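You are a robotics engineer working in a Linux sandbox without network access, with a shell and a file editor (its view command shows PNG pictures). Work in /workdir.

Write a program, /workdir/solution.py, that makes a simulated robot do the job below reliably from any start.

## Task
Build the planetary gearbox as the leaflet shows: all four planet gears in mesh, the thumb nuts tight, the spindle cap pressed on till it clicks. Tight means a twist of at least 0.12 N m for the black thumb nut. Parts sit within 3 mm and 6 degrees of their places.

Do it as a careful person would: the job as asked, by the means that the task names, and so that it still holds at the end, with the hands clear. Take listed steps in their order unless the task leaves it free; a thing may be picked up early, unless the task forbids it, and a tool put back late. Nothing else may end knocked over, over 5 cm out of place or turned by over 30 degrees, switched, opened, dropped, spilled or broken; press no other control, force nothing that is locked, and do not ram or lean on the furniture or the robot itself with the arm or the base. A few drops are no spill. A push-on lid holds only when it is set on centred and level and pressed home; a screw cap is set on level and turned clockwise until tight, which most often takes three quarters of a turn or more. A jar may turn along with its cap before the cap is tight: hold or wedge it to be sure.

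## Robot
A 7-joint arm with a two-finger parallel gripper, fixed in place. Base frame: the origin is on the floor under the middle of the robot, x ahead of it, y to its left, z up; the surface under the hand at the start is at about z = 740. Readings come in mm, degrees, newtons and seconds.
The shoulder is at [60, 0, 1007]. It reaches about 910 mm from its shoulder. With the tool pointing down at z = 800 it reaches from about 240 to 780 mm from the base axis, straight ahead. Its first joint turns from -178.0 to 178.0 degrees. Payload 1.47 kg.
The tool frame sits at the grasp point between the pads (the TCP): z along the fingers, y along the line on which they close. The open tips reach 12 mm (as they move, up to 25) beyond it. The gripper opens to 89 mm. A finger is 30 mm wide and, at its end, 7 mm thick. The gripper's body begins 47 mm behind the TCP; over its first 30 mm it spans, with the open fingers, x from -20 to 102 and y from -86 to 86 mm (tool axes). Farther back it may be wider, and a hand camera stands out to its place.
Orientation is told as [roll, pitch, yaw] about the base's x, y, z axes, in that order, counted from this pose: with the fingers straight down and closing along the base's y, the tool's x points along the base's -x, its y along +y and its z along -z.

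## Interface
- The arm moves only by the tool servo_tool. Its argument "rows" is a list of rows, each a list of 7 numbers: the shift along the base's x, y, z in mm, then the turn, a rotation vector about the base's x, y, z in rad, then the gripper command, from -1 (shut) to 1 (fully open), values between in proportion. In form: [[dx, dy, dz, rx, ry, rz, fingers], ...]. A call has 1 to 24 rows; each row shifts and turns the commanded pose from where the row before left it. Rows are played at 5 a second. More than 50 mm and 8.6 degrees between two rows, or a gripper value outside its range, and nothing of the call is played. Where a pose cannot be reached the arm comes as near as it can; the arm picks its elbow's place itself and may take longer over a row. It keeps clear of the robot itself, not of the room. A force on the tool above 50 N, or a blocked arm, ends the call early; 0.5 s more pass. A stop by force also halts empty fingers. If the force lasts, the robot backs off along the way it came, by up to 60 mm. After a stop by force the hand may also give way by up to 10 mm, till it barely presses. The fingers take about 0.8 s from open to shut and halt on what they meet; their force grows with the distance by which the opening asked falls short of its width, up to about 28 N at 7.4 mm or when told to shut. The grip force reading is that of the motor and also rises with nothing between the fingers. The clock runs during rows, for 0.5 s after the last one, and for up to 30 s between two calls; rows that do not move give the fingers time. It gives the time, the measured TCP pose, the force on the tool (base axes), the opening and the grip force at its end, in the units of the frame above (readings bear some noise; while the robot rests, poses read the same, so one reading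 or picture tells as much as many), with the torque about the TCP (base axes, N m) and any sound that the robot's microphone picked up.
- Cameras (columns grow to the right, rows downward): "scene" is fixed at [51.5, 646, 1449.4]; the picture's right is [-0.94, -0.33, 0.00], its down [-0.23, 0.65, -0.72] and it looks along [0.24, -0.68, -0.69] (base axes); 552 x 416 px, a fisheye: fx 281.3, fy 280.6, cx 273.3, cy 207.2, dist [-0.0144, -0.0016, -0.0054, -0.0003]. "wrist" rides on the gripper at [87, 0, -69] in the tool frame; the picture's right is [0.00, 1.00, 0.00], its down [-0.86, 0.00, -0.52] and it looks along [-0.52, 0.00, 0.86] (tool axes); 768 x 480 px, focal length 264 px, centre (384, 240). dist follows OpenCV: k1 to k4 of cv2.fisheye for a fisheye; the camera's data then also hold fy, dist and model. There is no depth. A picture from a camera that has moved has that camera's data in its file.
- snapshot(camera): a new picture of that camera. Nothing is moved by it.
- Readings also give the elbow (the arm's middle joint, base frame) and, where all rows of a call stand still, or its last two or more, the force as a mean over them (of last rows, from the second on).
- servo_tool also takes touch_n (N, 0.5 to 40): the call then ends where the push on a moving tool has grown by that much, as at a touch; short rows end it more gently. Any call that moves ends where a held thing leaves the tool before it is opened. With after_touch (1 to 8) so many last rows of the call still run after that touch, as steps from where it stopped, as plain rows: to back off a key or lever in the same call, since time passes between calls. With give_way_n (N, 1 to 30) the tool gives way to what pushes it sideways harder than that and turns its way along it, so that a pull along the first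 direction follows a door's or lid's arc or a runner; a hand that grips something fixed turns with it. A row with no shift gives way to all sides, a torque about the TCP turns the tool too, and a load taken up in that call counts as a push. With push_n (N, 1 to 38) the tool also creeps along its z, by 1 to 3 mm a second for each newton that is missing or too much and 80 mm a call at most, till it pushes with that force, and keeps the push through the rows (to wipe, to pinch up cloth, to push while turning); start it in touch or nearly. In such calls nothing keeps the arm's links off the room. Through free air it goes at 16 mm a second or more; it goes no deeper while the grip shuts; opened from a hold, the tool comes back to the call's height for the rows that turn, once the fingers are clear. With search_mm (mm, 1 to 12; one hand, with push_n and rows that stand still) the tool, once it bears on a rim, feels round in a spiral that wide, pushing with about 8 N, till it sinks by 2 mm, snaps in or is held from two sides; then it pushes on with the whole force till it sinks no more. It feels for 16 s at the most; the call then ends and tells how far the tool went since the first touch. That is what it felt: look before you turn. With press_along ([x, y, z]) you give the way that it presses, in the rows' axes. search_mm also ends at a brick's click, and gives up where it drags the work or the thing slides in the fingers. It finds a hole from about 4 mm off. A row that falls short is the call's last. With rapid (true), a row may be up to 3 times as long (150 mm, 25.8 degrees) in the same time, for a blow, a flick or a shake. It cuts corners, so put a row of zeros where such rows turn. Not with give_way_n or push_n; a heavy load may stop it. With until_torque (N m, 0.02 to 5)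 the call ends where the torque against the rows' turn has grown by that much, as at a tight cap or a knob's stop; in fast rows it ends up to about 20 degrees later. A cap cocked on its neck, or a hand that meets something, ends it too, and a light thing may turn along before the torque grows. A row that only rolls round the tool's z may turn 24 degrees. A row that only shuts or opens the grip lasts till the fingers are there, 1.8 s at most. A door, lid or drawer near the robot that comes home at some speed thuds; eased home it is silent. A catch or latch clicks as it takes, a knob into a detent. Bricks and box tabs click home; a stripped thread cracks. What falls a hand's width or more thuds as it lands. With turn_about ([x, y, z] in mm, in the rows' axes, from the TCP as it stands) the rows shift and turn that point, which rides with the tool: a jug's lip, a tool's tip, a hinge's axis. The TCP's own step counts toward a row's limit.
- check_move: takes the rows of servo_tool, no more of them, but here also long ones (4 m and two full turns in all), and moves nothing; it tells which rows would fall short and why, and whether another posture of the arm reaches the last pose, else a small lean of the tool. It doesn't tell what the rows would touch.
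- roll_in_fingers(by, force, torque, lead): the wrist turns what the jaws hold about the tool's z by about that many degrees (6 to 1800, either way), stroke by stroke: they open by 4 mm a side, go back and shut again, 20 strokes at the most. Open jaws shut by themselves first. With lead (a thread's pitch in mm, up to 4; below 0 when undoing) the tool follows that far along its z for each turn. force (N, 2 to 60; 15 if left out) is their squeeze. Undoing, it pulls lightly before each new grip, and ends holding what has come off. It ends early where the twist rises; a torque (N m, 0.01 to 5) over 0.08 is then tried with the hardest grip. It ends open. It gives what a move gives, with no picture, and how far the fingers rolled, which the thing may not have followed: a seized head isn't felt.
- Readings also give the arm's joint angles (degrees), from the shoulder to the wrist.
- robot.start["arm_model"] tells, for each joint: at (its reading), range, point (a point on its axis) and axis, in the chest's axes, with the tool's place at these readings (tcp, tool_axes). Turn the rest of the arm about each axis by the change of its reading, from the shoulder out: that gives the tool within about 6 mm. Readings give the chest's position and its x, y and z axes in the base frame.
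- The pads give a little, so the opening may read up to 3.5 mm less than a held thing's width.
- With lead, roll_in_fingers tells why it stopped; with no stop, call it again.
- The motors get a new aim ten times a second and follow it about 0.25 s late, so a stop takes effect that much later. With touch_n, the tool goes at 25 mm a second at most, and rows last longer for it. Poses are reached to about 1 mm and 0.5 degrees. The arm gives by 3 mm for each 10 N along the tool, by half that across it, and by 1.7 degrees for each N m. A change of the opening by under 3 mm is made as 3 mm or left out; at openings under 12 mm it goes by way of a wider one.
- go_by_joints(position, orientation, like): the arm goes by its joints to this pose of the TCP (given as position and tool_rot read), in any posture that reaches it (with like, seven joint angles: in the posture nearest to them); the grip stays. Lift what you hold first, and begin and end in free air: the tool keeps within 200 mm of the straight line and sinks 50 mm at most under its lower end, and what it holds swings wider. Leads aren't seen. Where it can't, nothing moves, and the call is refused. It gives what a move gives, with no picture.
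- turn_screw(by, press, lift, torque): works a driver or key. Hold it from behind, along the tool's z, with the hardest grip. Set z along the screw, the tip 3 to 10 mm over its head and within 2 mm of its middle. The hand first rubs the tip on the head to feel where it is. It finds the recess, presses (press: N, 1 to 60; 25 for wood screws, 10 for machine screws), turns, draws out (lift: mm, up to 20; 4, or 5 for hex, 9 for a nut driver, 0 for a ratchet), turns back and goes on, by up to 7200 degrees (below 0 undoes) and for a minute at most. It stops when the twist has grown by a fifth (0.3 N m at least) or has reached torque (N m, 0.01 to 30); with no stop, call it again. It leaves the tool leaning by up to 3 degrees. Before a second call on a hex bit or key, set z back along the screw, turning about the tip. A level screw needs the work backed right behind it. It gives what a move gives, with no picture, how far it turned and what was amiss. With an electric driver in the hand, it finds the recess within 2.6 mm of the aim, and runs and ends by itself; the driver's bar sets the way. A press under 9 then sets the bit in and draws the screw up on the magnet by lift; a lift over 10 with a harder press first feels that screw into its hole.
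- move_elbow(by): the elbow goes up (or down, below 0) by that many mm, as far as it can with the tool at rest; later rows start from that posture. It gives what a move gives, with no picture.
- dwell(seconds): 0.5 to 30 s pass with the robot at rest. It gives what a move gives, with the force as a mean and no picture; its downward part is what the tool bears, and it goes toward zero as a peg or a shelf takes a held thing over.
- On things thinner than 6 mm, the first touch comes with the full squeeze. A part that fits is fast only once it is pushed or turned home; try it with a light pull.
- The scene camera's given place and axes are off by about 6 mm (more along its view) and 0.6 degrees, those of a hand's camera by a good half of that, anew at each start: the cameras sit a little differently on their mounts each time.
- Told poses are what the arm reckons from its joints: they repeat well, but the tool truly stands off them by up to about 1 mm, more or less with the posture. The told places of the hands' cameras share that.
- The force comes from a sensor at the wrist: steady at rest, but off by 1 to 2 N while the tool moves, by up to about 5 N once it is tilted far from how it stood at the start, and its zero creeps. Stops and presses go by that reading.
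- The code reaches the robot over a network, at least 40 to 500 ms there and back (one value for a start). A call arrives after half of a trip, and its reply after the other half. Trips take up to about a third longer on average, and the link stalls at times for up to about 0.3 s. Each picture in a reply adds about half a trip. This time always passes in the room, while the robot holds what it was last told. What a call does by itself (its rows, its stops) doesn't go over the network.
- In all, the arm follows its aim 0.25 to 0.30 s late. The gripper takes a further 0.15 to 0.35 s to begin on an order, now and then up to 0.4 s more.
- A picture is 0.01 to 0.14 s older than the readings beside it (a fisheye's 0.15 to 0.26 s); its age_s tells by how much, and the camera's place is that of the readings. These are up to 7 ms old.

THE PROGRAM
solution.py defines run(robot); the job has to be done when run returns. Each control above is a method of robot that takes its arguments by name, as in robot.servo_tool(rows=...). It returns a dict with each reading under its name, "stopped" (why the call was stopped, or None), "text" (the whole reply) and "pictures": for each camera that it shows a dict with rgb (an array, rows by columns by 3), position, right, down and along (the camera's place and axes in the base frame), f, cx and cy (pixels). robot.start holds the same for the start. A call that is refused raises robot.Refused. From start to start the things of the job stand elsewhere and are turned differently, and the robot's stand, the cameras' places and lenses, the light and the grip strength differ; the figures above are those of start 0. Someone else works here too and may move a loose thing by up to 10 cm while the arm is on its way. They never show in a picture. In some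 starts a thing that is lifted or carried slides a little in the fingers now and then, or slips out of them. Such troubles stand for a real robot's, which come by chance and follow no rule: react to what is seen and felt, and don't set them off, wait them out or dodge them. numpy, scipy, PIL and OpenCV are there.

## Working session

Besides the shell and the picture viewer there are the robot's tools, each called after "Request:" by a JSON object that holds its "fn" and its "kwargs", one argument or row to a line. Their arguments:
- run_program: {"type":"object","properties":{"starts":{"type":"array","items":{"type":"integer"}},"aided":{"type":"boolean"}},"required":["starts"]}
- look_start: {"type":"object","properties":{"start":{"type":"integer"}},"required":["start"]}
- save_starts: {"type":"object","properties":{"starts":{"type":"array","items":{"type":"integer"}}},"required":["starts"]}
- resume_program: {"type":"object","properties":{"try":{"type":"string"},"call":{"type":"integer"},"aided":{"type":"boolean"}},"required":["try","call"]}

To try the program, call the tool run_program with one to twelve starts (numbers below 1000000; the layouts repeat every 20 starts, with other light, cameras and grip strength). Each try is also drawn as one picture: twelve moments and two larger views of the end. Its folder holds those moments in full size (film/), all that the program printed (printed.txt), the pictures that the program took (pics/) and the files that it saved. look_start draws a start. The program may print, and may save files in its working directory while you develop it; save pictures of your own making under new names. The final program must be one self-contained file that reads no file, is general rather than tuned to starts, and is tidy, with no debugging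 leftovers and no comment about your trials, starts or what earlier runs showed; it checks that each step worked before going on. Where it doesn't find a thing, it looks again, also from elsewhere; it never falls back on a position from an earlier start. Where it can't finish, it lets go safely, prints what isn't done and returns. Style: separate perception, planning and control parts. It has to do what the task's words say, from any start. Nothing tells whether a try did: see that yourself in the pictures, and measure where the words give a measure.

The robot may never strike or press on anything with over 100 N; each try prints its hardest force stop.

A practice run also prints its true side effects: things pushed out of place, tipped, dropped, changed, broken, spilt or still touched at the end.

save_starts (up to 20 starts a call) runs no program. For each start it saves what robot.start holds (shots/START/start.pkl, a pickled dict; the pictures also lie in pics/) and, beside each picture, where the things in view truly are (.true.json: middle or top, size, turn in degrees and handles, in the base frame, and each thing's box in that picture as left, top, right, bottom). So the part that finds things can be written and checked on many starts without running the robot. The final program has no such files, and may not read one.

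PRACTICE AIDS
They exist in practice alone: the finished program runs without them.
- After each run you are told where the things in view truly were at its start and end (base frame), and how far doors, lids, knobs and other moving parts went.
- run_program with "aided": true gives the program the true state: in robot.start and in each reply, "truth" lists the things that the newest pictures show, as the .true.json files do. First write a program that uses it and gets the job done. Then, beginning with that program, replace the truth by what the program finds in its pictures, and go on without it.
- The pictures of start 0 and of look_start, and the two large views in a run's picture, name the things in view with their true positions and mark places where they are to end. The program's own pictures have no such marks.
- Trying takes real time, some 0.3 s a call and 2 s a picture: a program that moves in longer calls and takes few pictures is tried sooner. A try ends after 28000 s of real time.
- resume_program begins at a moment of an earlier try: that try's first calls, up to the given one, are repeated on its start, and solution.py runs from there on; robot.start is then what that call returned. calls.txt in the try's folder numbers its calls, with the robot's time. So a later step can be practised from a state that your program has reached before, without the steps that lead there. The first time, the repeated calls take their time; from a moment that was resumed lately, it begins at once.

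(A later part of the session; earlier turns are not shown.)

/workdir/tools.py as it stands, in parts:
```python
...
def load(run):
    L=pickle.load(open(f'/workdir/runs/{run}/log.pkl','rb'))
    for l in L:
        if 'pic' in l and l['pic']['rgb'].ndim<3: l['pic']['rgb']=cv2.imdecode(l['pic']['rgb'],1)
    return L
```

```bash
cd /workdir; sed -n 1,330p solution.py
```

```text
"""Builds the planetary gearbox of the leaflet with one arm and its wrist camera.

The file has five parts: geometry and models of the parts, perception, planning,
control of the arm, and the job itself.  Lengths are in mm, angles in degrees.
"""
from functools import cached_property, reduce
from itertools import product

import cv2
import numpy as np
from scipy import ndimage
from scipy.spatial.transform import Rotation

cv2.setNumThreads(1)

UP = np.array([0.0, 0.0, 1.0])
TABLE_Z = 740.0
BOARD_Z = TABLE_Z + 9.0
PEDESTAL = 7.0  # the bearing waits on a pedestal of this height


# =============================================================================
# Geometry
# =============================================================================

def unit(v):
    v = np.asarray(v, float)
    return v / np.maximum(np.linalg.norm(v, axis=-1, keepdims=True), 1e-9)


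def wrap(angle, period=360.0):
    return (angle + period / 2) % period - period / 2


def heading(v):
    return np.degrees(np.arctan2(v[1], v[0]))


def towards(angle):
    """The level unit vector with this heading."""
    return np.array([np.cos(np.radians(angle)), np.sin(np.radians(angle)), 0.0])


def turn(axis, angle):
    return Rotation.from_rotvec(unit(axis) * np.radians(angle)).as_matrix()


def turn_vector(matrix):
    return Rotation.from_matrix(matrix).as_rotvec()


def angle_between(a, b):
    return np.degrees(np.arccos(np.clip(unit(a) @ unit(b), -1, 1)))


def swing(a, b):
    """The smallest rotation that takes direction a to direction b."""
    axis = np.cross(a, b)
    if np.linalg.norm(axis) < 1e-9:
        axis = np.cross(a, [0.6, 0.8, 0.0] if abs(a[2]) > 0.5 else UP)
    return turn(axis, angle_between(a, b))


class Pose:
    """A rigid transform: rotation R, then shift p."""

    def __init__(self, p=(0, 0, 0), R=None):
        self.p = np.array(p, float)
        self.R = np.eye(3) if R is None else np.array(R, float)

    @staticmethod
    def level(p, yaw=0.0):
        return Pose(p, turn(UP, yaw))

    def __matmul__(self, other):
        return Pose(self.R @ other.p + self.p, self.R @ other.R)

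    def __call__(self, points):
        return np.asarray(points, float) @ self.R.T + self.p

    def inverse(self):
        return Pose(-self.R.T @ self.p, self.R.T)

    def shifted(self, shift):
        return Pose(self.p + shift, self.R)

    def turned(self, rotation, about=None):
        about = self.p if about is None else about
        return Pose(about + rotation @ (self.p - about), rotation @ self.R)

    def nudged(self, step):
        """This pose after a step of three shifts and a rotation vector."""
        return Pose(self.p + step[:3], Rotation.from_rotvec(step[3:]).as_matrix() @ self.R)

    def step_to(self, other):
        return np.r_[other.p - self.p, turn_vector(other.R @ self.R.T)]

    def gap_to(self, other):
        step = self.step_to(other)
        return np.linalg.norm(step[:3]), np.degrees(np.linalg.norm(step[3:]))

    @property
    def axis(self):
        return self.R[:, 2]

    @property
    def tilt(self):
        return angle_between(self.axis, UP)

    @property
    def yaw(self):
        return heading((swing(self.axis, UP) @ self.R)[:, 0])


def circle(radius, centre=(0, 0), count=48):
    angles = np.arange(count) * 2 * np.pi / count
    return np.array(centre, float)[:2] + radius * np.c_[np.cos(angles), np.sin(angles)]


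def rectangle(width, depth):
    return np.array([[1, -1], [1, 1], [-1, 1], [-1, -1]]) * [width / 2, depth / 2]


def toothed(count, flank, phase=0.0):
    """Outline with `count` teeth; `flank` lists (radius, half width) from root to tip."""
    radii, halves = np.array(flank, float).T
    offsets = np.arcsin(halves / radii)
    angles = np.radians(phase + np.arange(count) * 360 / count)[:, None] + np.r_[-offsets, offsets[::-1]]
    radii = np.r_[radii, radii[::-1]]
    return np.stack([radii * np.cos(angles), radii * np.sin(angles)], -1).reshape(-1, 2)


def outside(polygon, points):
    """How far each point lies outside a convex polygon (negative inside)."""
    normals = unit(np.roll(polygon, -1, 0) - polygon)[:, ::-1] * [1, -1]
    normals *= np.sign(np.sum(normals * (polygon - polygon.mean(0)), 1, keepdims=True))
    return np.max(np.sum((np.asarray(points)[..., None, :2] - polygon) * normals, -1), -1)


def outline_depth(outline, points):
    """How far each 2D point lies inside a polygon (negative outside)."""
    low = outline.min(0) - 3
    size = np.ceil((outline.max(0) + 3 - low) * 8).astype(int)
    mask = np.zeros(size[::-1], np.uint8)
    cv2.fillPoly(mask, [np.round((outline - low) * 8 * 16).astype(np.int32)], 1, shift=4)
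    depth = (cv2.distanceTransform(mask, cv2.DIST_L2, 5) - cv2.distanceTransform(1 - mask, cv2.DIST_L2, 5)) / 8
    cells = (points - low) * 8
    return ndimage.map_coordinates(depth, [cells[:, 1], cells[:, 0]], order=1, mode="nearest") - 0.06


def outline_edges(outline, z, spacing):
    """Evenly spread points and tangents along a closed outline at height z."""
    sides = np.roll(outline, -1, 0) - outline
    ends = np.cumsum(np.linalg.norm(sides, axis=1))
    count = max(12, int(ends[-1] / spacing))
    along = (np.arange(count) + 0.5) * ends[-1] / count
    side = np.searchsorted(ends, along)
    tangents = unit(sides[side])
    points = outline[side] + sides[side] - tangents * (ends[side] - along)[:, None]
    return np.c_[points, np.full(count, z)], np.c_[tangents, np.zeros(count)]


class Prism:
    """A polygon drawn out along z; only a ribbed one shows more than its upper rim clearly."""

    def __init__(self, outline, z0, z1, ribbed=True):
        self.outline, self.z0, self.z1, self.ribbed = np.array(outline, float), z0, z1, ribbed
        self.corners = np.vstack([np.c_[self.outline, np.full(len(self.outline), z)] for z in (z0, z1)])

    def depth(self, xy, z):
        return np.minimum(outline_depth(self.outline, xy)[:, None], np.minimum(z - self.z0, self.z1 - z))

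    def edges(self, spacing):
        found = [outline_edges(self.outline, z, spacing) for z in (self.z0, self.z1)]
        if not self.ribbed:
            return found[1:]
        sides = unit(np.roll(self.outline, -1, 0) - self.outline)
        sharp = self.outline[np.sum(sides * np.roll(sides, 1, 0), 1) < 0.7]
        heights = np.arange(self.z0 + spacing, self.z1 - spacing / 2, 2 * spacing)
        points = np.array([[*corner, z] for corner in sharp for z in heights]).reshape(-1, 3)
        return found + [(points, np.tile(UP, (len(points), 1)))]

    def limbs(self, eye, spacing):
        return []


class Round:
    """A body of revolution; `profile` lists (radius, z) from bottom to top."""

    def __init__(self, profile, centre=(0, 0)):
        self.radii, self.heights = np.array(profile, float).T
        self.centre = np.array(centre, float)[:2]
        self.corners = np.vstack([np.c_[circle(r, self.centre, 24), np.full(24, z)] for r, z in profile])

    def depth(self, xy, z):
        radial = np.interp(z, self.heights, self.radii) - np.linalg.norm(xy - self.centre, axis=1)[:, None]
        return np.minimum(radial, np.minimum(z - self.heights[0], self.heights[-1] - z))

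    def edges(self, spacing):
        return [outline_edges(circle(r, self.centre, 96), z, spacing) for r, z in zip(self.radii, self.heights)]

    def limbs(self, eye, spacing):
        """The lines along which the straight wall turns away from an eye."""
        offset = eye[:2] - self.centre
        found = []
        for r, r1, z0, z1 in zip(self.radii, self.radii[1:], self.heights, self.heights[1:]):
            if r == r1 and np.linalg.norm(offset) > 1.5 * r:
                half = np.degrees(np.arccos(r / np.linalg.norm(offset)))
                points = np.array([[*(self.centre + r * towards(heading(offset) + side)[:2]), z]
                                   for side in (-half, half) for z in np.arange(z0 + spacing / 2, z1, spacing)])
                found.append((points.reshape(-1, 3), np.tile(UP, (len(points), 1))))
        return found


def rod(radius, z0, z1, centre=(0, 0), tip=None):
    """A cylinder; tip = (radius, length) tapers its upper end."""
    top = [(radius, z1)] if tip is None else [(radius, z1 - tip[1]), (tip[0], z1)]
    return Round([(radius, z0)] + top, centre)


class Shape:
    """Solids less holes, with the edges that a camera can see on them; marks add edges of colour."""

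    CELL = 0.5

    def __init__(self, solids, holes=(), spacing=1.0, marks=()):
        self.solids, self.holes, self.spacing, self.marks = list(solids), list(holes), spacing, list(marks)
        self.corners = np.vstack([solid.corners for solid in self.solids])
        self.low, self.high = self.corners.min(0), self.corners.max(0)
        self.height = self.high[2]
        self.radius = np.linalg.norm(self.corners[:, :2], axis=1).max()

    @cached_property
    def depths(self):
        """Depth under the surface on a grid, in tenths of a mm."""
        x, y, z = (np.arange(a - 1, b + 1.4, self.CELL, dtype=np.float32) for a, b in zip(self.low, self.high))
        grid = np.full((len(x), len(y), len(z)), -20, np.int8)
        for sign, pieces in ((1, self.solids), (-1, self.holes)):
            for piece in pieces:
                low, high = piece.corners.min(0) - 1.5, piece.corners.max(0) + 1.5
                box = tuple(slice(*np.searchsorted(v, [a, b])) for v, a, b in zip((x, y, z), low, high))
                xy = np.stack(np.meshgrid(x[box[0]], y[box[1]], indexing="ij"), -1)
                levels = z[box[2]] if sign > 0 else piece.corners[:, 2].mean(keepdims=True)
                depth = np.clip(piece.depth(xy.reshape(-1, 2), levels) * 10, -20, 20).round().astype(np.int8)
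                depth = depth.reshape(*xy.shape[:2], -1)
                grid[box] = np.maximum(grid[box], depth) if sign > 0 else np.minimum(grid[box], -depth)
        return grid

    @cached_property
    def skin(self):
        """Points spread over the surface, about 2.5 mm apart."""
        points = np.argwhere((self.depths >= -1) & (self.depths <= 4)) * self.CELL + self.low - 1
        points = points[np.argsort(-np.linalg.norm(points - [0, 0, self.height / 2], axis=1))]
        return points[np.unique((points // 2.5).astype(int) @ [1, 1000, 1000000], return_index=True)[1]]

    def depth_at(self, points):
        cells = (points.reshape(-1, 3) - (self.low - 1)) / self.CELL
        depth = ndimage.map_coordinates(self.depths, cells.T, np.float32, order=1, cval=-20)
        return depth.reshape(points.shape[:-1]) / 10

    @cached_property
    def creases(self):
        """Points and tangents of the sharp edges, without those buried in a solid or in a flat face."""
        found = [edge for piece in self.solids + self.holes for edge in piece.edges(self.spacing)]
        points, tangents = (np.vstack(column) for column in zip(*found))
        across = unit(np.cross(tangents, UP) + np.cross(tangents, [1e-3, 0, 0]))
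        ring = circle(0.9, count=24)
        probes = points[:, None] + ring[:, :1] * across[:, None] + ring[:, 1:] * np.cross(tangents, across)[:, None]
        filled = (self.depth_at(probes) > -0.02).mean(1)
        sharp = (filled > 0.04) & (filled < 0.9) & (np.abs(filled - 0.52) > 0.06)
        keep = sharp & (np.abs(self.depth_at(points)) < 0.35)
        marked = [edge for mark in self.marks for edge in mark.edges(self.spacing)]
        return tuple(np.vstack(column) for column in zip((points[keep], tangents[keep]), *marked))

    def edges(self, eye):
        limbs = [limb for solid in self.solids for limb in solid.limbs(eye, self.spacing)]
        return (np.vstack(column) for column in zip(self.creases, *limbs))

    def hides(self, points, eye, margin=0.2):
        """Whether the way from each point to the eye leads through this shape."""
        rays = unit(eye - points)
        with np.errstate(divide="ignore", invalid="ignore"):
            bounds = np.stack([(self.low - margin - points) / rays, (self.high + margin - points) / rays])
        near = np.maximum(np.nanmax(bounds.min(0), 1), 0)
        far = np.nanmin(bounds.max(0), 1)
        hidden = np.zeros(len(points), bool)
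        crossing = np.flatnonzero(far > near)
        if len(crossing):
            lengths = (far - near)[crossing]
            steps = near[crossing, None] + lengths[:, None] * np.linspace(0, 1, int(lengths.max() / 0.8) + 2)
            cells = (points[crossing, None] + steps[..., None] * rays[crossing, None] - (self.low - 1)) / self.CELL
            cells = np.clip(cells + 0.5, 0, np.array(self.depths.shape) - 1).astype(np.intp)
            hidden[crossing] = (self.depths[cells[..., 0], cells[..., 1], cells[..., 2]] > 10 * margin).any(1)
        return hidden


# =============================================================================
# The parts, each with its origin in the middle of its underside
# =============================================================================

LEAFLET_WIDTH, LEAFLET_DEPTH, LEAFLET_HEIGHT = 420.0, 193.0, 265.0
STUDS = [54.5 * towards(a) for a in (90, 210, 330)]
PINS = [24.0 * towards(a) for a in (0, 90, 180, 270)]
GEAR = toothed(12, [(9.6, 1.35), (11.3, 1.5), (12.7, 1.15), (14.0, 0.4)])
RING_BORE = toothed(36, [(34.9, 2.6), (36.7, 1.55), (38.7, 0.65)], phase=5)


def bracket_arm(stud):
    along, across = unit(stud[:2]), unit([-stud[1], stud[0]])
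    end = [stud[:2] + 9.6 * (np.sin(a) * along - np.cos(a) * across) for a in np.linspace(0, np.pi, 13)]
    return np.array([-9.6 * across, *end, 9.6 * across])


def hull(*outlines):
    return cv2.convexHull(np.vstack(outlines).astype(np.float32))[:, 0].astype(float)


SHAPES = {
    "base": Shape([Prism(rectangle(132, 132), 0, 9), rod(4, 8, 76, tip=(2.8, 2.5))]
                  + [rod(2.9, 8, 62.4, stud, tip=(2.05, 2)) for stud in STUDS], spacing=2.0),
    "bearing": Shape([rod(10.8, 0, 7)], [rod(4.1, 0, 7)], spacing=0.8, marks=[rod(6.3, 0, 7), rod(9, 0, 7)]),
    "carrier": Shape([rod(30, 0, 6)] + [rod(3, 5, 24.2, pin, tip=(1.9, 2.2)) for pin in PINS], [rod(4.2, 0, 6)]),
    "ring": Shape([rod(46.5, 0, 26.8)] + [rod(8.5, 0, 38.6, stud) for stud in STUDS],
                  [Prism(RING_BORE, 0, 26.8, ribbed=False)] + [rod(3.3, 0, 38.6, stud) for stud in STUDS], spacing=1.5),
    "sun": Shape([Prism(GEAR, 0, 14), rod(9, 13, 33.8), Prism(circle(8.35, count=6), 33, 42)], [rod(4.4, 0, 42)],
                 spacing=0.8),
    "planet": Shape([Prism(GEAR, 0, 13.7), rod(6.9, 13, 22.7)], [rod(3.2, 0, 22.7)], spacing=0.8),
    "bracket": Shape([rod(17, 0, 7.5)] + [Prism(bracket_arm(stud), 0, 7.5) for stud in STUDS],
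                     [rod(9.7, 0, 7.5)] + [rod(3.6, 0, 7.5, stud) for stud in STUDS], spacing=1.5),
    "nut": Shape([rod(6.5, 0, 6), rod(12.15, 5.5, 14)], [rod(3.35, 0, 14)], spacing=0.8),
```

Request:
{"fn": "run_program", "kwargs": {
  "starts": [211,212,213,214,215,216,217,218,219,220,221,222],
  "aided": false
}}

```text
start 211: the program ran to its end; ended at 862 s after 489 calls; force stops 0; side effects: none; picture: runs/039_start211/film.png
truly, at the start (base frame, mm): gearbox base middle [509.0, 338.0, 778.0], turned 137.0 degrees; thrust bearing middle [326.0, 356.0, 759.0], turned -50.0 degrees; planet carrier middle [364.0, 438.0, 761.0], turned 134.0 degrees; ring gear middle [323.0, 550.0, 768.0], turned -50.0 degrees; sun gear middle [285.0, 407.0, 770.0], turned -50.0 degrees; planet gear middle [190.0, 541.0, 757.0], turned 55.0 degrees; planet gear middle [240.0, 432.0, 760.0], turned 92.0 degrees; planet gear middle [546.0, 182.0, 757.0], turned 29.0 degrees; planet gear middle [588.0, 69.0, 756.0], turned 92.0 degrees; top bracket middle [764.0, 132.0, 753.0], turned -45.0 degrees; gearbox crank middle [683.0, 237.0, 765.0], turned -45.0 degrees; black thumb nut middle [630.0, 29.0, 749.0], turned 25.0 degrees; black thumb nut middle [646.0, 151.0, 756.0], turned -45.0 degrees; black thumb nut middle [741.0, 30.0, 756.0], turned 156.0 degrees; spindle cap middle [702.0, 59.0, 756.0], turned -153.0 degrees; cover board middle [691.0, 137.0, 744.0], turned -45.0 degrees
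truly, at the end (base frame, mm): gearbox base middle [510.0, 337.0, 778.0], turned 138.0 degrees; planet carrier middle [510.0, 337.0, 769.0], turned 138.0 degrees; ring gear middle [518.0, 336.0, 769.0], turned -102.0 degrees; planet gear middle [526.0, 355.0, 774.0], turned 33.0 degrees; planet gear middle [492.0, 353.0, 774.0], turned 2.0 degrees; planet gear middle [493.0, 319.0, 774.0], turned 62.0 degrees; planet gear middle [527.0, 321.0, 774.0], turned 64.0 degrees; top bracket middle [506.0, 350.0, 793.0], turned 18.0 degrees; gearbox crank middle [501.0, 345.0, 813.0], turned 137.0 degrees; black thumb nut middle [493.0, 389.0, 803.0], turned 57.0 degrees; black thumb nut middle [473.0, 297.0, 803.0], turned -106.0 degrees; black thumb nut middle [562.0, 326.0, 803.0], turned 111.0 degrees; spindle cap middle [510.0, 337.0, 813.0], turned -179.0 degrees; gearbox leaflet middle [680.0, 494.0, 873.0], turned -50.0 degrees; gear board middle [325.0, 480.0, 750.0], turned -50.0 degrees; cover board middle [691.0, 137.0, 744.0], turned -45.0 degrees
Trying again: the carrier is no longer where it was.
The gearbox is built.

start 212: the program ran to its end; ended at 1213 s after 624 calls; force stops 0; side effects: none; picture: runs/039_start212/film.png
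truly, at the start (base frame, mm): gearbox base middle [456.0, 15.0, 778.0], turned -116.0 degrees; thrust bearing middle [358.0, 167.0, 759.0], turned -87.0 degrees; planet carrier middle [493.0, 168.0, 761.0], turned 23.0 degrees; ring gear middle [443.0, 341.0, 768.0], turned -78.0 degrees; sun gear middle [344.0, 382.0, 770.0], turned -87.0 degrees; planet gear middle [546.0, 360.0, 757.0], turned 92.0 degrees; planet gear middle [337.0, 225.0, 760.0], turned -64.0 degrees; planet gear middle [340.0, -131.0, 760.0], turned -87.0 degrees; planet gear middle [358.0, -206.0, 760.0], turned 171.0 degrees; top bracket middle [479.0, -276.0, 753.0], turned -87.0 degrees; gearbox crank middle [475.0, -158.0, 765.0], turned 92.0 degrees; black thumb nut middle [307.0, -192.0, 751.0], turned -55.0 degrees; black thumb nut middle [403.0, -183.0, 756.0], turned -87.0 degrees; black thumb nut middle [347.0, -256.0, 756.0], turned -87.0 degrees; spindle cap middle [391.0, -301.0, 756.0], turned -141.0 degrees; gear board middle [433.0, 266.0, 750.0], turned -87.0 degrees
truly, at the end (base frame, mm): gearbox base middle [457.0, 15.0, 778.0], turned -116.0 degrees; planet carrier middle [457.0, 15.0, 769.0], turned 65.0 degrees; ring gear middle [464.0, 11.0, 769.0], turned -116.0 degrees; planet gear middle [479.0, 4.0, 774.0], turned 47.0 degrees; planet gear middle [446.0, -7.0, 774.0], turned -43.0 degrees; planet gear middle [467.0, 36.0, 774.0], turned -12.0 degrees; planet gear middle [435.0, 25.0, 774.0], turned 168.0 degrees; top bracket middle [456.0, 28.0, 793.0], turned 4.0 degrees; gearbox crank middle [452.0, 3.0, 813.0], turned -116.0 degrees; black thumb nut middle [412.0, -15.0, 803.0], turned -76.0 degrees; black thumb nut middle [505.0, -9.0, 803.0], turned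 -120.0 degrees; black thumb nut middle [453.0, 69.0, 803.0], turned -99.0 degrees; spindle cap middle [457.0, 15.0, 813.0], turned -47.0 degrees; gearbox leaflet middle [704.0, 104.0, 873.0], turned -98.0 degrees; cover board middle [427.0, -224.0, 744.0], turned -87.0 degrees; gear board middle [433.0, 266.0, 750.0], turned -87.0 degrees
The gearbox is built.

start 213: the program ran to its end; ended at 875 s after 497 calls; force stops 0; side effects: none; picture: runs/039_start213/film.png
truly, at the start (base frame, mm): gearbox base middle [503.0, 229.0, 778.0], turned -34.0 degrees; thrust bearing middle [291.0, 252.0, 759.0], turned -47.0 degrees; planet carrier middle [362.0, 289.0, 761.0], turned 178.0 degrees; ring gear middle [304.0, 534.0, 766.0], turned -21.0 degrees; sun gear middle [248.0, 301.0, 770.0], turned -47.0 degrees; planet gear middle [115.0, 401.0, 757.0], turned 88.0 degrees; planet gear middle [203.0, 346.0, 760.0], turned -47.0 degrees; planet gear middle [561.0, -21.0, 760.0], turned -131.0 degrees; planet gear middle [725.0, -124.0, 756.0], turned 87.0 degrees; top bracket middle [735.0, 12.0, 753.0], turned -41.0 degrees; gearbox crank middle [631.0, 40.0, 765.0], turned -142.0 degrees; black thumb nut middle [588.0, 156.0, 747.0], turned -12.0 degrees; black thumb nut middle [669.0, -58.0, 756.0], turned 17.0 degrees; spindle cap middle [676.0, -110.0, 756.0], turned -41.0 degrees; gear board middle [284.0, 376.0, 750.0], turned -47.0 degrees; gearbox leaflet middle [685.0, 358.0, 873.0], turned -49.0 degrees
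truly, at the end (base frame, mm): gearbox base middle [504.0, 228.0, 778.0], turned -34.0 degrees; planet carrier middle [504.0, 228.0, 769.0], turned 144.0 degrees; ring gear middle [508.0, 234.0, 769.0], turned -35.0 degrees; planet gear middle [490.0, 209.0, 774.0], turned 71.0 degrees; planet gear middle [484.0, 242.0, 774.0], turned -138.0 degrees; planet gear middle [517.0, 248.0, 774.0], turned -79.0 degrees; planet gear middle [523.0, 214.0, 774.0], turned 72.0 degrees; top bracket middle [512.0, 239.0, 793.0], turned -34.0 degrees; gearbox crank middle [514.0, 220.0, 813.0], turned -35.0 degrees; black thumb nut middle [450.0, 232.0, 803.0], turned 144.0 degrees; black thumb nut middle [534.0, 272.0, 803.0], turned -23.0 degrees; black thumb nut middle [527.0, 179.0, 803.0], turned -14.0 degrees; spindle cap middle [504.0, 228.0, 813.0], turned -56.0 degrees; gearbox leaflet middle [685.0, 358.0, 873.0], turned -49.0 degrees; gear board middle [284.0, 376.0, 750.0], turned -47.0 degrees; cover board middle [661.0, 11.0, 744.0], turned -41.0 degrees
The gearbox is built.

start 214: the program ran to its end; ended at 1034 s after 525 calls; force stops 0; side effects: none; picture: runs/039_start214/film.png
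truly, at the start (base frame, mm): gearbox base middle [400.0, 273.0, 778.0], turned -35.0 degrees; thrust bearing middle [209.0, 329.0, 759.0], turned -48.0 degrees; planet carrier middle [279.0, 370.0, 761.0], turned 7.0 degrees; ring gear middle [227.0, 574.0, 768.0], turned -44.0 degrees; sun gear middle [134.0, 390.0, 770.0], turned -73.0 degrees; planet gear middle [115.0, 510.0, 760.0], turned 2.0 degrees; planet gear middle [99.0, 423.0, 760.0], turned 59.0 degrees; planet gear middle [432.0, 76.0, 756.0], turned -110.0 degrees; planet gear middle [488.0, 43.0, 760.0], turned 179.0 degrees; top bracket middle [653.0, 95.0, 753.0], turned -45.0 degrees; gearbox crank middle [571.0, 200.0, 765.0], turned -45.0 degrees; black thumb nut middle [501.0, 209.0, 749.0], turned 142.0 degrees; black thumb nut middle [523.0, 84.0, 756.0], turned -21.0 degrees; black thumb nut middle [599.0, 23.0, 756.0], turned 101.0 degrees; spindle cap middle [585.0, -23.0, 756.0], turned -45.0 degrees; gear board middle [205.0, 453.0, 750.0], turned -48.0 degrees
truly, at the end (base frame, mm): gearbox base middle [400.0, 273.0, 778.0], turned -35.0 degrees; planet carrier middle [400.0, 272.0, 769.0], turned -35.0 degrees; ring gear middle [404.0, 265.0, 769.0], turned -155.0 degrees; planet gear middle [387.0, 253.0, 774.0], turned -20.0 degrees; planet gear middle [381.0, 286.0, 774.0], turned -79.0 degrees; planet gear middle [420.0, 259.0, 774.0], turned -142.0 degrees; planet gear middle [414.0, 292.0, 774.0], turned -142.0 degrees; top bracket middle [409.0, 284.0, 793.0], turned -35.0 degrees; gearbox crank middle [411.0, 266.0, 813.0], turned -36.0 degrees; black thumb nut middle [423.0, 223.0, 803.0], turned 83.0 degrees; black thumb nut middle [432.0, 317.0, 803.0], turned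 -56.0 degrees; black thumb nut middle [346.0, 278.0, 803.0], turned 82.0 degrees; spindle cap middle [400.0, 273.0, 813.0], turned -68.0 degrees; gearbox leaflet middle [587.0, 467.0, 873.0], turned -37.0 degrees; cover board middle [580.0, 99.0, 744.0], turned -45.0 degrees; gear board middle [205.0, 453.0, 750.0], turned -48.0 degrees
The gearbox is built.

start 215: the program ran to its end; ended at 1028 s after 594 calls; force stops 0; side effects: none; picture: runs/039_start215/film.png
truly, at the start (base frame, mm): gearbox base middle [369.0, 257.0, 778.0], turned -2.0 degrees; thrust bearing middle [235.0, 336.0, 759.0], turned -44.0 degrees; planet carrier middle [279.0, 446.0, 761.0], turned 166.0 degrees; ring gear middle [123.0, 547.0, 768.0], turned 53.0 degrees; sun gear middle [71.0, 378.0, 752.0], turned -24.0 degrees; planet gear middle [176.0, 333.0, 756.0], turned 136.0 degrees; planet gear middle [232.0, 508.0, 760.0], turned -112.0 degrees; planet gear middle [434.0, 74.0, 756.0], turned 62.0 degrees; planet gear middle [568.0, -61.0, 756.0], turned -132.0 degrees; top bracket middle [653.0, 94.0, 753.0], turned -45.0 degrees; gearbox crank middle [585.0, 201.0, 765.0], turned 141.0 degrees; black thumb nut middle [650.0, -18.0, 751.0], turned 40.0 degrees; black thumb nut middle [535.0, 113.0, 756.0], turned -45.0 degrees; black thumb nut middle [542.0, 42.0, 756.0], turned -27.0 degrees; spindle cap middle [585.0, -23.0, 756.0], turned -45.0 degrees; gear board middle [223.0, 460.0, 750.0], turned -44.0 degrees
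truly, at the end (base frame, mm): gearbox base middle [370.0, 256.0, 778.0], turned -2.0 degrees; planet carrier middle [370.0, 256.0, 769.0], turned 180.0 degrees; ring gear middle [370.0, 264.0, 769.0], turned -2.0 degrees; planet gear middle [370.0, 232.0, 774.0], turned 162.0 degrees; planet gear middle [370.0, 280.0, 774.0], turned -110.0 degrees; planet gear middle [346.0, 256.0, 774.0], turned 43.0 degrees; planet gear middle [394.0, 256.0, 774.0], turned -111.0 degrees; top bracket middle [371.0, 270.0, 793.0], turned -2.0 degrees; gearbox crank middle [383.0, 256.0, 813.0], turned -1.0 degrees; black thumb nut middle [416.0, 228.0, 803.0], turned 44.0 degrees; black thumb nut middle [372.0, 310.0, 803.0], turned -66.0 degrees; black thumb nut middle [322.0, 230.0, 803.0], turned 164.0 degrees; spindle cap middle [370.0, 256.0, 813.0], turned -28.0 degrees; gearbox leaflet middle [623.0, 408.0, 873.0], turned -44.0 degrees; gear board middle [223.0, 460.0, 750.0], turned -44.0 degrees; cover board middle [580.0, 99.0, 744.0], turned -45.0 degrees
Trying again: the ring was not seen in the fingers as it was meant to be taken.
Trying again: the sun slipped out of the fingers.
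Trying again: the nut slipped out of the fingers.
Trying again: the nut slipped out of the fingers.
The gearbox is built.

start 216: the program ran to its end; ended at 846 s after 472 calls; force stops 0; side effects: none; picture: runs/039_start216/film.png
truly, at the start (base frame, mm): gearbox base middle [523.0, 373.0, 778.0], turned 130.0 degrees; thrust bearing middle [311.0, 395.0, 759.0], turned -46.0 degrees; planet carrier middle [368.0, 481.0, 761.0], turned 147.0 degrees; ring gear middle [321.0, 677.0, 765.0], turned -42.0 degrees; sun gear middle [268.0, 443.0, 770.0], turned -46.0 degrees; planet gear middle [132.0, 548.0, 751.0], turned 114.0 degrees; planet gear middle [264.0, 595.0, 760.0], turned 20.0 degrees; planet gear middle [533.0, 136.0, 760.0], turned 62.0 degrees; planet gear middle [634.0, 139.0, 760.0], turned 155.0 degrees; top bracket middle [724.0, 165.0, 753.0], turned -45.0 degrees; gearbox crank middle [651.0, 225.0, 765.0], turned 62.0 degrees; black thumb nut middle [655.0, 34.0, 756.0], turned -18.0 degrees; black thumb nut middle [607.0, 297.0, 756.0], turned 4.0 degrees; black thumb nut middle [612.0, 92.0, 756.0], turned -45.0 degrees; spindle cap middle [692.0, 80.0, 756.0], turned 61.0 degrees; cover board middle [651.0, 170.0, 744.0], turned -45.0 degrees
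truly, at the end (base frame, mm): gearbox base middle [524.0, 372.0, 778.0], turned 130.0 degrees; planet carrier middle [524.0, 372.0, 769.0], turned 130.0 degrees; ring gear middle [531.0, 370.0, 769.0], turned -110.0 degrees; planet gear middle [539.0, 354.0, 774.0], turned -5.0 degrees; planet gear middle [506.0, 357.0, 774.0], turned -6.0 degrees; planet gear middle [542.0, 388.0, 774.0], turned 86.0 degrees; planet gear middle [508.0, 391.0, 774.0], turned -125.0 degrees; top bracket middle [522.0, 385.0, 793.0], turned 10.0 degrees; gearbox crank middle [516.0, 381.0, 813.0], turned 131.0 degrees; black thumb nut middle [515.0, 425.0, 803.0], turned -51.0 degrees; black thumb nut middle [483.0, 337.0, 803.0], turned -20.0 degrees; black thumb nut middle [575.0, 354.0, 803.0], turned -70.0 degrees; spindle cap middle [524.0, 372.0, 813.0], turned 13.0 degrees; gearbox leaflet middle [651.0, 534.0, 873.0], turned -50.0 degrees; cover board middle [651.0, 170.0, 744.0], turned -45.0 degrees; gear board middle [303.0, 519.0, 750.0], turned -46.0 degrees
The gearbox is built.

start 217: the program ran to its end; ended at 1091 s after 516 calls; force stops 0; side effects: none; picture: runs/039_start217/film.png
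truly, at the start (base frame, mm): gearbox base middle [398.0, 252.0, 778.0], turned -43.0 degrees; thrust bearing middle [237.0, 329.0, 759.0], turned -45.0 degrees; planet carrier middle [361.0, 385.0, 758.0], turned -46.0 degrees; ring gear middle [241.0, 587.0, 768.0], turned -8.0 degrees; sun gear middle [192.0, 376.0, 770.0], turned -45.0 degrees; planet gear middle [57.0, 474.0, 757.0], turned 90.0 degrees; planet gear middle [146.0, 419.0, 760.0], turned -45.0 degrees; planet gear middle [516.0, 218.0, 757.0], turned -130.0 degrees; planet gear middle [465.0, 106.0, 760.0], turned 110.0 degrees; top bracket middle [660.0, 95.0, 753.0], turned -42.0 degrees; gearbox crank middle [609.0, 203.0, 765.0], turned -151.0 degrees; black thumb nut middle [502.0, 150.0, 756.0], turned -42.0 degrees; black thumb nut middle [568.0, 69.0, 756.0], turned 104.0 degrees; black thumb nut middle [541.0, 20.0, 756.0], turned 34.0 degrees; spindle cap middle [617.0, 1.0, 756.0], turned 108.0 degrees; cover board middle [587.0, 95.0, 744.0], turned -42.0 degrees
truly, at the end (base frame, mm): gearbox base middle [399.0, 252.0, 778.0], turned -44.0 degrees; planet carrier middle [399.0, 252.0, 769.0], turned -135.0 degrees; ring gear middle [404.0, 258.0, 769.0], turned -44.0 degrees; planet gear middle [382.0, 235.0, 774.0], turned 63.0 degrees; planet gear middle [415.0, 269.0, 774.0], turned -86.0 degrees; planet gear middle [382.0, 269.0, 774.0], turned 154.0 degrees; planet gear middle [415.0, 235.0, 774.0], turned 63.0 degrees; top bracket middle [408.0, 262.0, 793.0], turned -44.0 degrees; gearbox crank middle [408.0, 243.0, 813.0], turned -44.0 degrees; black thumb nut middle [436.0, 291.0, 803.0], turned -80.0 degrees; black thumb nut middle [346.0, 265.0, 803.0], turned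 82.0 degrees; black thumb nut middle [414.0, 200.0, 803.0], turned 2.0 degrees; spindle cap middle [399.0, 252.0, 813.0], turned 84.0 degrees; gearbox leaflet middle [642.0, 418.0, 873.0], turned -43.0 degrees; cover board middle [587.0, 95.0, 744.0], turned -42.0 degrees; gear board middle [226.0, 453.0, 750.0], turned -45.0 degrees
Trying again: the fingers did not get round the nut.
The gearbox is built.

start 218: the program ran to its end; ended at 910 s after 490 calls; force stops 0; side effects: none; picture: runs/039_start218/film.png
truly, at the start (base frame, mm): gearbox base middle [493.0, 295.0, 778.0], turned -5.0 degrees; thrust bearing middle [303.0, 327.0, 759.0], turned -47.0 degrees; planet carrier middle [337.0, 467.0, 761.0], turned -65.0 degrees; ring gear middle [263.0, 571.0, 768.0], turned 101.0 degrees; sun gear middle [273.0, 369.0, 770.0], turned 36.0 degrees; planet gear middle [126.0, 476.0, 757.0], turned 98.0 degrees; planet gear middle [215.0, 420.0, 760.0], turned -47.0 degrees; planet gear middle [514.0, 111.0, 760.0], turned 161.0 degrees; top bracket middle [724.0, 95.0, 753.0], turned -45.0 degrees; gearbox crank middle [654.0, 207.0, 765.0], turned 118.0 degrees; black thumb nut middle [588.0, 178.0, 756.0], turned 23.0 degrees; black thumb nut middle [584.0, 85.0, 756.0], turned 97.0 degrees; gear board middle [296.0, 451.0, 750.0], turned -47.0 degrees; gearbox leaflet middle [586.0, 540.0, 873.0], turned -45.0 degrees; cover board middle [651.0, 99.0, 744.0], turned -45.0 degrees
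truly, at the end (base frame, mm): gearbox base middle [494.0, 294.0, 778.0], turned -5.0 degrees; planet carrier middle [494.0, 294.0, 769.0], turned -94.0 degrees; ring gear middle [487.0, 291.0, 769.0], turned 115.0 degrees; planet gear middle [493.0, 270.0, 774.0], turned 98.0 degrees; planet gear middle [470.0, 296.0, 774.0], turned -110.0 degrees; planet gear middle [518.0, 292.0, 774.0], turned 129.0 degrees; planet gear middle [496.0, 318.0, 774.0], turned 160.0 degrees; top bracket middle [496.0, 308.0, 793.0], turned -5.0 degrees; gearbox crank middle [508.0, 294.0, 813.0], turned -5.0 degrees; black thumb nut middle [499.0, 348.0, 803.0], turned -36.0 degrees; black thumb nut middle [445.0, 272.0, 803.0], turned 58.0 degrees; black thumb nut middle [538.0, 263.0, 803.0], turned -89.0 degrees; spindle cap middle [494.0, 294.0, 813.0], turned -37.0 degrees; gearbox leaflet middle [586.0, 540.0, 873.0], turned -45.0 degrees; cover board middle [651.0, 99.0, 744.0], turned -45.0 degrees; gear board middle [296.0, 451.0, 750.0], turned -47.0 degrees
The gearbox is built.

start 219: the program ran to its end; ended at 962 s after 517 calls; force stops 0; side effects: none; picture: runs/039_start219/film.png
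truly, at the start (base frame, mm): gearbox base middle [575.0, 328.0, 778.0], turned -153.0 degrees; thrust bearing middle [368.0, 342.0, 759.0], turned -47.0 degrees; planet carrier middle [373.0, 451.0, 761.0], turned 60.0 degrees; ring gear middle [326.0, 596.0, 768.0], turned -65.0 degrees; sun gear middle [322.0, 361.0, 770.0], turned -24.0 degrees; planet gear middle [239.0, 481.0, 760.0], turned -47.0 degrees; planet gear middle [245.0, 401.0, 753.0], turned 126.0 degrees; planet gear middle [579.0, 103.0, 760.0], turned 35.0 degrees; planet gear middle [636.0, 87.0, 760.0], turned 82.0 degrees; top bracket middle [794.0, 95.0, 753.0], turned -45.0 degrees; gearbox crank middle [757.0, 200.0, 765.0], turned 173.0 degrees; black thumb nut middle [794.0, -18.0, 750.0], turned 30.0 degrees; black thumb nut middle [757.0, 24.0, 756.0], turned 142.0 degrees; black thumb nut middle [701.0, 38.0, 756.0], turned -29.0 degrees; spindle cap middle [718.0, -3.0, 756.0], turned -77.0 degrees
truly, at the end (base frame, mm): gearbox base middle [575.0, 328.0, 778.0], turned -154.0 degrees; planet carrier middle [576.0, 328.0, 769.0], turned 26.0 degrees; ring gear middle [579.0, 320.0, 769.0], turned -153.0 degrees; planet gear middle [586.0, 306.0, 774.0], turned -139.0 degrees; planet gear middle [597.0, 339.0, 774.0], turned 42.0 degrees; planet gear middle [565.0, 349.0, 774.0], turned 161.0 degrees; top bracket middle [583.0, 340.0, 793.0], turned -34.0 degrees; gearbox crank middle [564.0, 322.0, 813.0], turned -152.0 degrees; black thumb nut middle [521.0, 331.0, 803.0], turned 56.0 degrees; black thumb nut middle [605.0, 373.0, 803.0], turned 116.0 degrees; black thumb nut middle [599.0, 279.0, 803.0], turned -135.0 degrees; spindle cap middle [575.0, 328.0, 813.0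], turned -49.0 degrees; gearbox leaflet middle [803.0, 422.0, 873.0], turned -37.0 degrees; gear board middle [362.0, 466.0, 750.0], turned -47.0 degrees; cover board middle [721.0, 99.0, 744.0], turned -45.0 degrees
The gearbox is built.

start 220: the program ran to its end; ended at 865 s after 479 calls; force stops 0; side effects: none; picture: runs/039_start220/film.png
truly, at the start (base frame, mm): gearbox base middle [432.0, 303.0, 778.0], turned -39.0 degrees; thrust bearing middle [289.0, 366.0, 759.0], turned -35.0 degrees; planet carrier middle [375.0, 450.0, 761.0], turned -88.0 degrees; ring gear middle [217.0, 611.0, 768.0], turned 40.0 degrees; sun gear middle [237.0, 405.0, 770.0], turned -35.0 degrees; planet gear middle [121.0, 485.0, 760.0], turned -35.0 degrees; planet gear middle [179.0, 416.0, 760.0], turned -92.0 degrees; planet gear middle [476.0, 123.0, 756.0], turned -62.0 degrees; planet gear middle [583.0, 270.0, 756.0], turned -78.0 degrees; top bracket middle [708.0, 125.0, 753.0], turned -47.0 degrees; gearbox crank middle [623.0, 220.0, 765.0], turned -168.0 degrees; black thumb nut middle [557.0, 94.0, 756.0], turned 94.0 degrees; black thumb nut middle [588.0, 136.0, 756.0], turned 27.0 degrees; black thumb nut middle [593.0, 57.0, 756.0], turned -47.0 degrees; spindle cap middle [635.0, 11.0, 756.0], turned -47.0 degrees; cover board middle [635.0, 133.0, 744.0], turned -47.0 degrees
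truly, at the end (base frame, mm): gearbox base middle [433.0, 302.0, 778.0], turned -39.0 degrees; planet carrier middle [433.0, 303.0, 769.0], turned -129.0 degrees; ring gear middle [438.0, 309.0, 769.0], turned -39.0 degrees; planet gear middle [414.0, 318.0, 774.0], turned -146.0 degrees; planet gear middle [448.0, 321.0, 774.0], turned -113.0 degrees; planet gear middle [451.0, 288.0, 774.0], turned -114.0 degrees; planet gear middle [418.0, 284.0, 774.0], turned -55.0 degrees; top bracket middle [441.0, 313.0, 793.0], turned -39.0 degrees; gearbox crank middle [444.0, 294.0, 813.0], turned -38.0 degrees; black thumb nut middle [380.0, 311.0, 803.0], turned 62.0 degrees; black thumb nut middle [467.0, 344.0, 803.0], turned -20.0 degrees; black thumb nut middle [452.0, 252.0, 803.0], turned -90.0 degrees; spindle cap middle [433.0, 302.0, 813.0], turned -72.0 degrees; gearbox leaflet middle [653.0, 477.0, 873.0], turned -42.0 degrees; gear board middle [257.0, 486.0, 750.0], turned -35.0 degrees; cover board middle [635.0, 133.0, 744.0], turned -48.0 degrees
The gearbox is built.

start 221: the program ran to its end; ended at 915 s after 489 calls; force stops 0; side effects: none; picture: runs/039_start221/film.png
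truly, at the start (base frame, mm): gearbox base middle [546.0, 335.0, 778.0], turned -137.0 degrees; thrust bearing middle [390.0, 408.0, 759.0], turned -41.0 degrees; planet carrier middle [457.0, 540.0, 761.0], turned -23.0 degrees; ring gear middle [284.0, 643.0, 767.0], turned 77.0 degrees; sun gear middle [304.0, 460.0, 770.0], turned -110.0 degrees; planet gear middle [217.0, 531.0, 760.0], turned 35.0 degrees; planet gear middle [261.0, 489.0, 760.0], turned 142.0 degrees; planet gear middle [623.0, 133.0, 760.0], turned 142.0 degrees; planet gear middle [761.0, 11.0, 756.0], turned -152.0 degrees; top bracket middle [785.0, 177.0, 753.0], turned -37.0 degrees; gearbox crank middle [689.0, 270.0, 765.0], turned -37.0 degrees; black thumb nut middle [622.0, 255.0, 756.0], turned -65.0 degrees; black thumb nut middle [577.0, 217.0, 750.0], turned 102.0 degrees; black thumb nut middle [701.0, 71.0, 756.0], turned -146.0 degrees; spindle cap middle [734.0, 52.0, 756.0], turned -37.0 degrees
truly, at the end (base frame, mm): gearbox base middle [546.0, 334.0, 778.0], turned -137.0 degrees; planet carrier middle [546.0, 335.0, 769.0], turned -48.0 degrees; ring gear middle [548.0, 343.0, 769.0], turned -17.0 degrees; planet gear middle [530.0, 353.0, 774.0], turned 28.0 degrees; planet gear middle [564.0, 351.0, 774.0], turned 179.0 degrees; planet gear middle [562.0, 317.0, 774.0], turned -151.0 degrees; top bracket middle [550.0, 348.0, 793.0], turned -17.0 degrees; gearbox crank middle [537.0, 325.0, 813.0], turned -137.0 degrees; black thumb nut middle [583.0, 295.0, 803.0], turned -111.0 degrees; black thumb nut middle [493.0, 322.0, 803.0], turned 103.0 degrees; black thumb nut middle [562.0, 386.0, 803.0], turned -170.0 degrees; spindle cap middle [546.0, 334.0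, 813.0], turned 7.0 degrees; gearbox leaflet middle [771.0, 533.0, 873.0], turned -31.0 degrees; cover board middle [712.0, 171.0, 744.0], turned -37.0 degrees; gear board middle [370.0, 530.0, 750.0], turned -41.0 degrees
The gearbox is built.

start 222: the program ran to its end; ended at 1023 s after 503 calls; force stops 0; side effects: none; picture: runs/039_start222/film.png
truly, at the start (base frame, mm): gearbox base middle [346.0, 288.0, 778.0], turned 93.0 degrees; thrust bearing middle [201.0, 344.0, 759.0], turned -45.0 degrees; planet carrier middle [248.0, 444.0, 761.0], turned -55.0 degrees; ring gear middle [161.0, 599.0, 768.0], turned 110.0 degrees; sun gear middle [157.0, 391.0, 770.0], turned -45.0 degrees; planet gear middle [29.0, 499.0, 756.0], turned -30.0 degrees; planet gear middle [119.0, 428.0, 760.0], turned 102.0 degrees; planet gear middle [436.0, 138.0, 760.0], turned -74.0 degrees; planet gear middle [465.0, 87.0, 760.0], turned 124.0 degrees; top bracket middle [619.0, 133.0, 753.0], turned -42.0 degrees; gearbox crank middle [551.0, 200.0, 765.0], turned -95.0 degrees; black thumb nut middle [483.0, 168.0, 756.0], turned 31.0 degrees; black thumb nut middle [525.0, 103.0, 756.0], turned 51.0 degrees; black thumb nut middle [511.0, 55.0, 756.0], turned -42.0 degrees; spindle cap middle [579.0, 17.0, 756.0], turned 178.0 degrees; gearbox leaflet middle [562.0, 521.0, 873.0], turned -51.0 degrees
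truly, at the end (base frame, mm): gearbox base middle [346.0, 287.0, 778.0], turned 93.0 degrees; planet carrier middle [346.0, 288.0, 769.0], turned -86.0 degrees; ring gear middle [338.0, 287.0, 769.0], turned 93.0 degrees; planet gear middle [370.0, 289.0, 774.0], turned -132.0 degrees; planet gear middle [348.0, 264.0, 774.0], turned 108.0 degrees; planet gear middle [345.0, 312.0, 774.0], turned -13.0 degrees; planet gear middle [323.0, 286.0, 774.0], turned 108.0 degrees; top bracket middle [352.0, 300.0, 793.0], turned -27.0 degrees; gearbox crank middle [346.0, 300.0, 813.0], turned 93.0 degrees; black thumb nut middle [292.0, 285.0, 803.0], turned -6.0 degrees; black thumb nut middle [376.0, 242.0, 803.0], turned 12.0 degrees; black thumb nut middle [371.0, 336.0, 803.0], turned -63.0 degrees; spindle cap middle [346.0, 287.0, 813.0], turned -83.0 degrees; gear board middle [191.0, 467.0, 750.0], turned -45.0 degrees; gearbox leaflet middle [562.0, 521.0, 873.0], turned -51.0 degrees; cover board middle [546.0, 134.0, 744.0], turned -42.0 degrees
Trying again: the cap slipped out of the fingers.
Trying again: the fingers did not get round the cap.
The gearbox is built.
```

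```bash
cd /workdir; ls runs/039_start219 runs/039_start219/film; ls runs/039_start219/pics | tail -5; ls runs/039_start219/pics | wc -l; cat runs/039_start219/printed.txt; tail -5 runs/039_start219/calls.txt | cut -c1-300
```

```text
runs/039_start219:
calls.txt
film
film.png
pics
printed.txt
solution.py

runs/039_start219/film:
00_0s.png
01_49s.png
02_75s.png
03_116s.png
04_164s.png
05_228s.png
06_291s.png
07_406s.png
08_567s.png
09_745s.png
10_830s.png
11_962s.png
551_wrist.png
556_wrist.json
556_wrist.png
559_wrist.json
559_wrist.png
220
The gearbox is built.
513 955.7 s servo_tool
514 957.4 s servo_tool
515 958.5 s servo_tool
516 959.6 s servo_tool
517 961.9 s servo_tool
```

View /workdir/runs/039_start219/film.png

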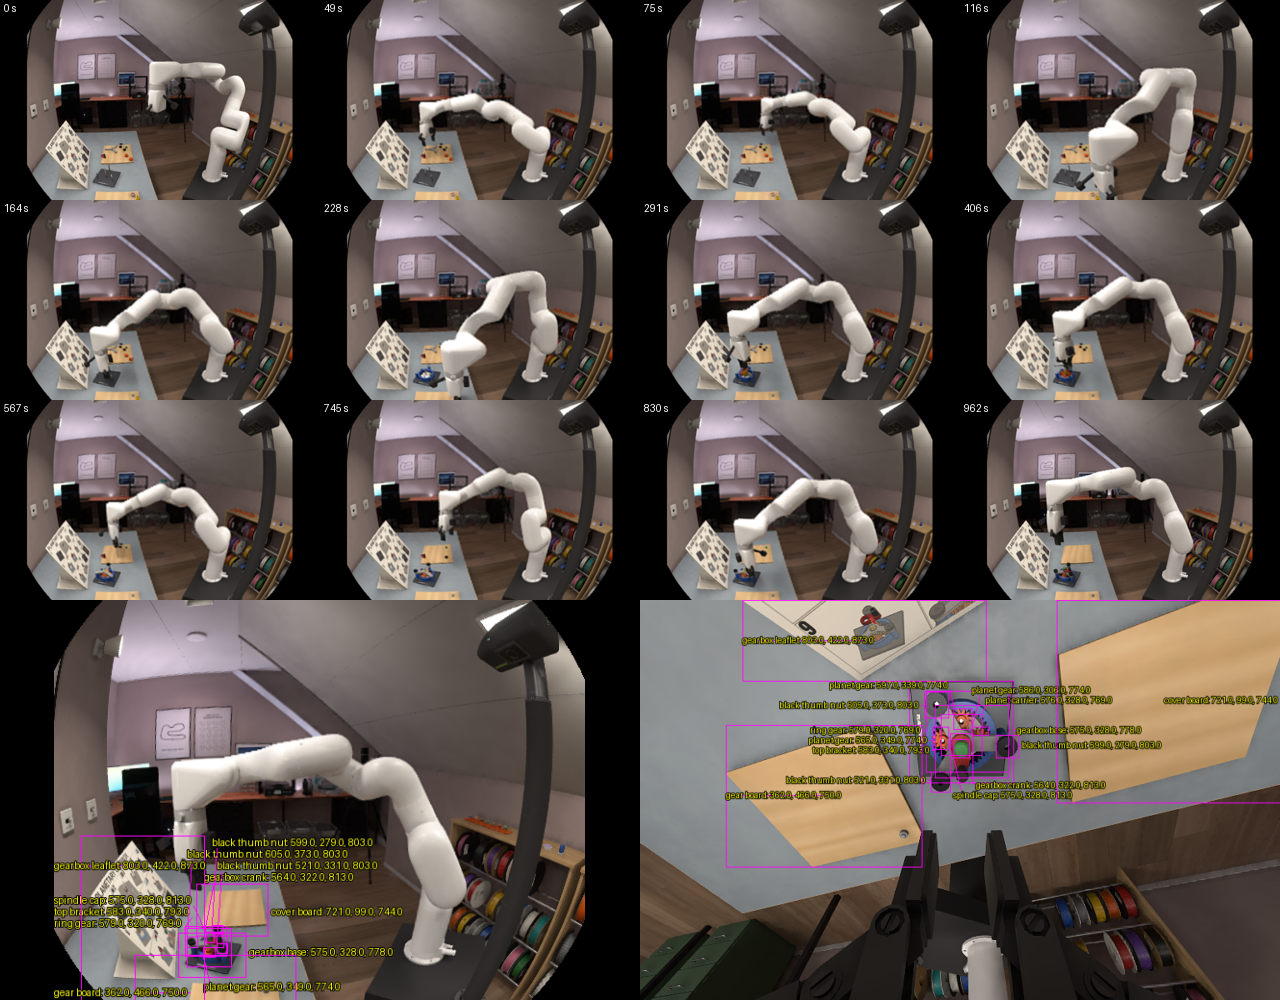

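```bash
cd /workdir; cat > tmp/t60.py <<'E'
import sys, glob, json, numpy as np, cv2
tiles=[]
for run,base in (("039_start219",(575,328)),("039_start221",(546,334))):
    c=[]
    for f in sorted(glob.glob(f"runs/{run}/pics/*_wrist.json")):
        j=json.load(open(f))
        p=np.array(j["position"]);r,d,a=(np.array(j[k]) for k in("right","down","along"))
        v=np.array([*base,780.])-p
        z=v@a
        if z<=0: continue
        u=(j["cx"]+j["f"]*(v@r)/z, j["cy"]+j["f"]*(v@d)/z)
        n=int(f.split("/")[-1].split("_")[0])
        if 100<u[0]<668 and 70<u[1]<330 and np.linalg.norm(v)<260: c.append((n,f,u,z))
    N=c[-1][0]
    c=[x for x in c if 0.45*N<x[0]<0.8*N]
    pick=[c[int(i)] for i in np.linspace(0,len(c)-1,5)]
    row=[]
    for n,f,u,z in pick:
        im=cv2.imread(f.replace(".json",".png"))
        s=int(264*75/z)
        t=cv2.getRectSubPix(im,(2*s,2*s),u); t=cv2.resize(t,(300,300),interpolation=cv2.INTER_CUBIC)
        cv2.putText(t,f"{run[-3:]} #{n}",(4,16),0,0.5,(0,255,255),1); row.append(t)
    tiles.append(np.hstack(row))
cv2.imwrite("tmp/four_planets.png",np.vstack(tiles))
E
python tmp/t60.py
```

```text
(no output)
```

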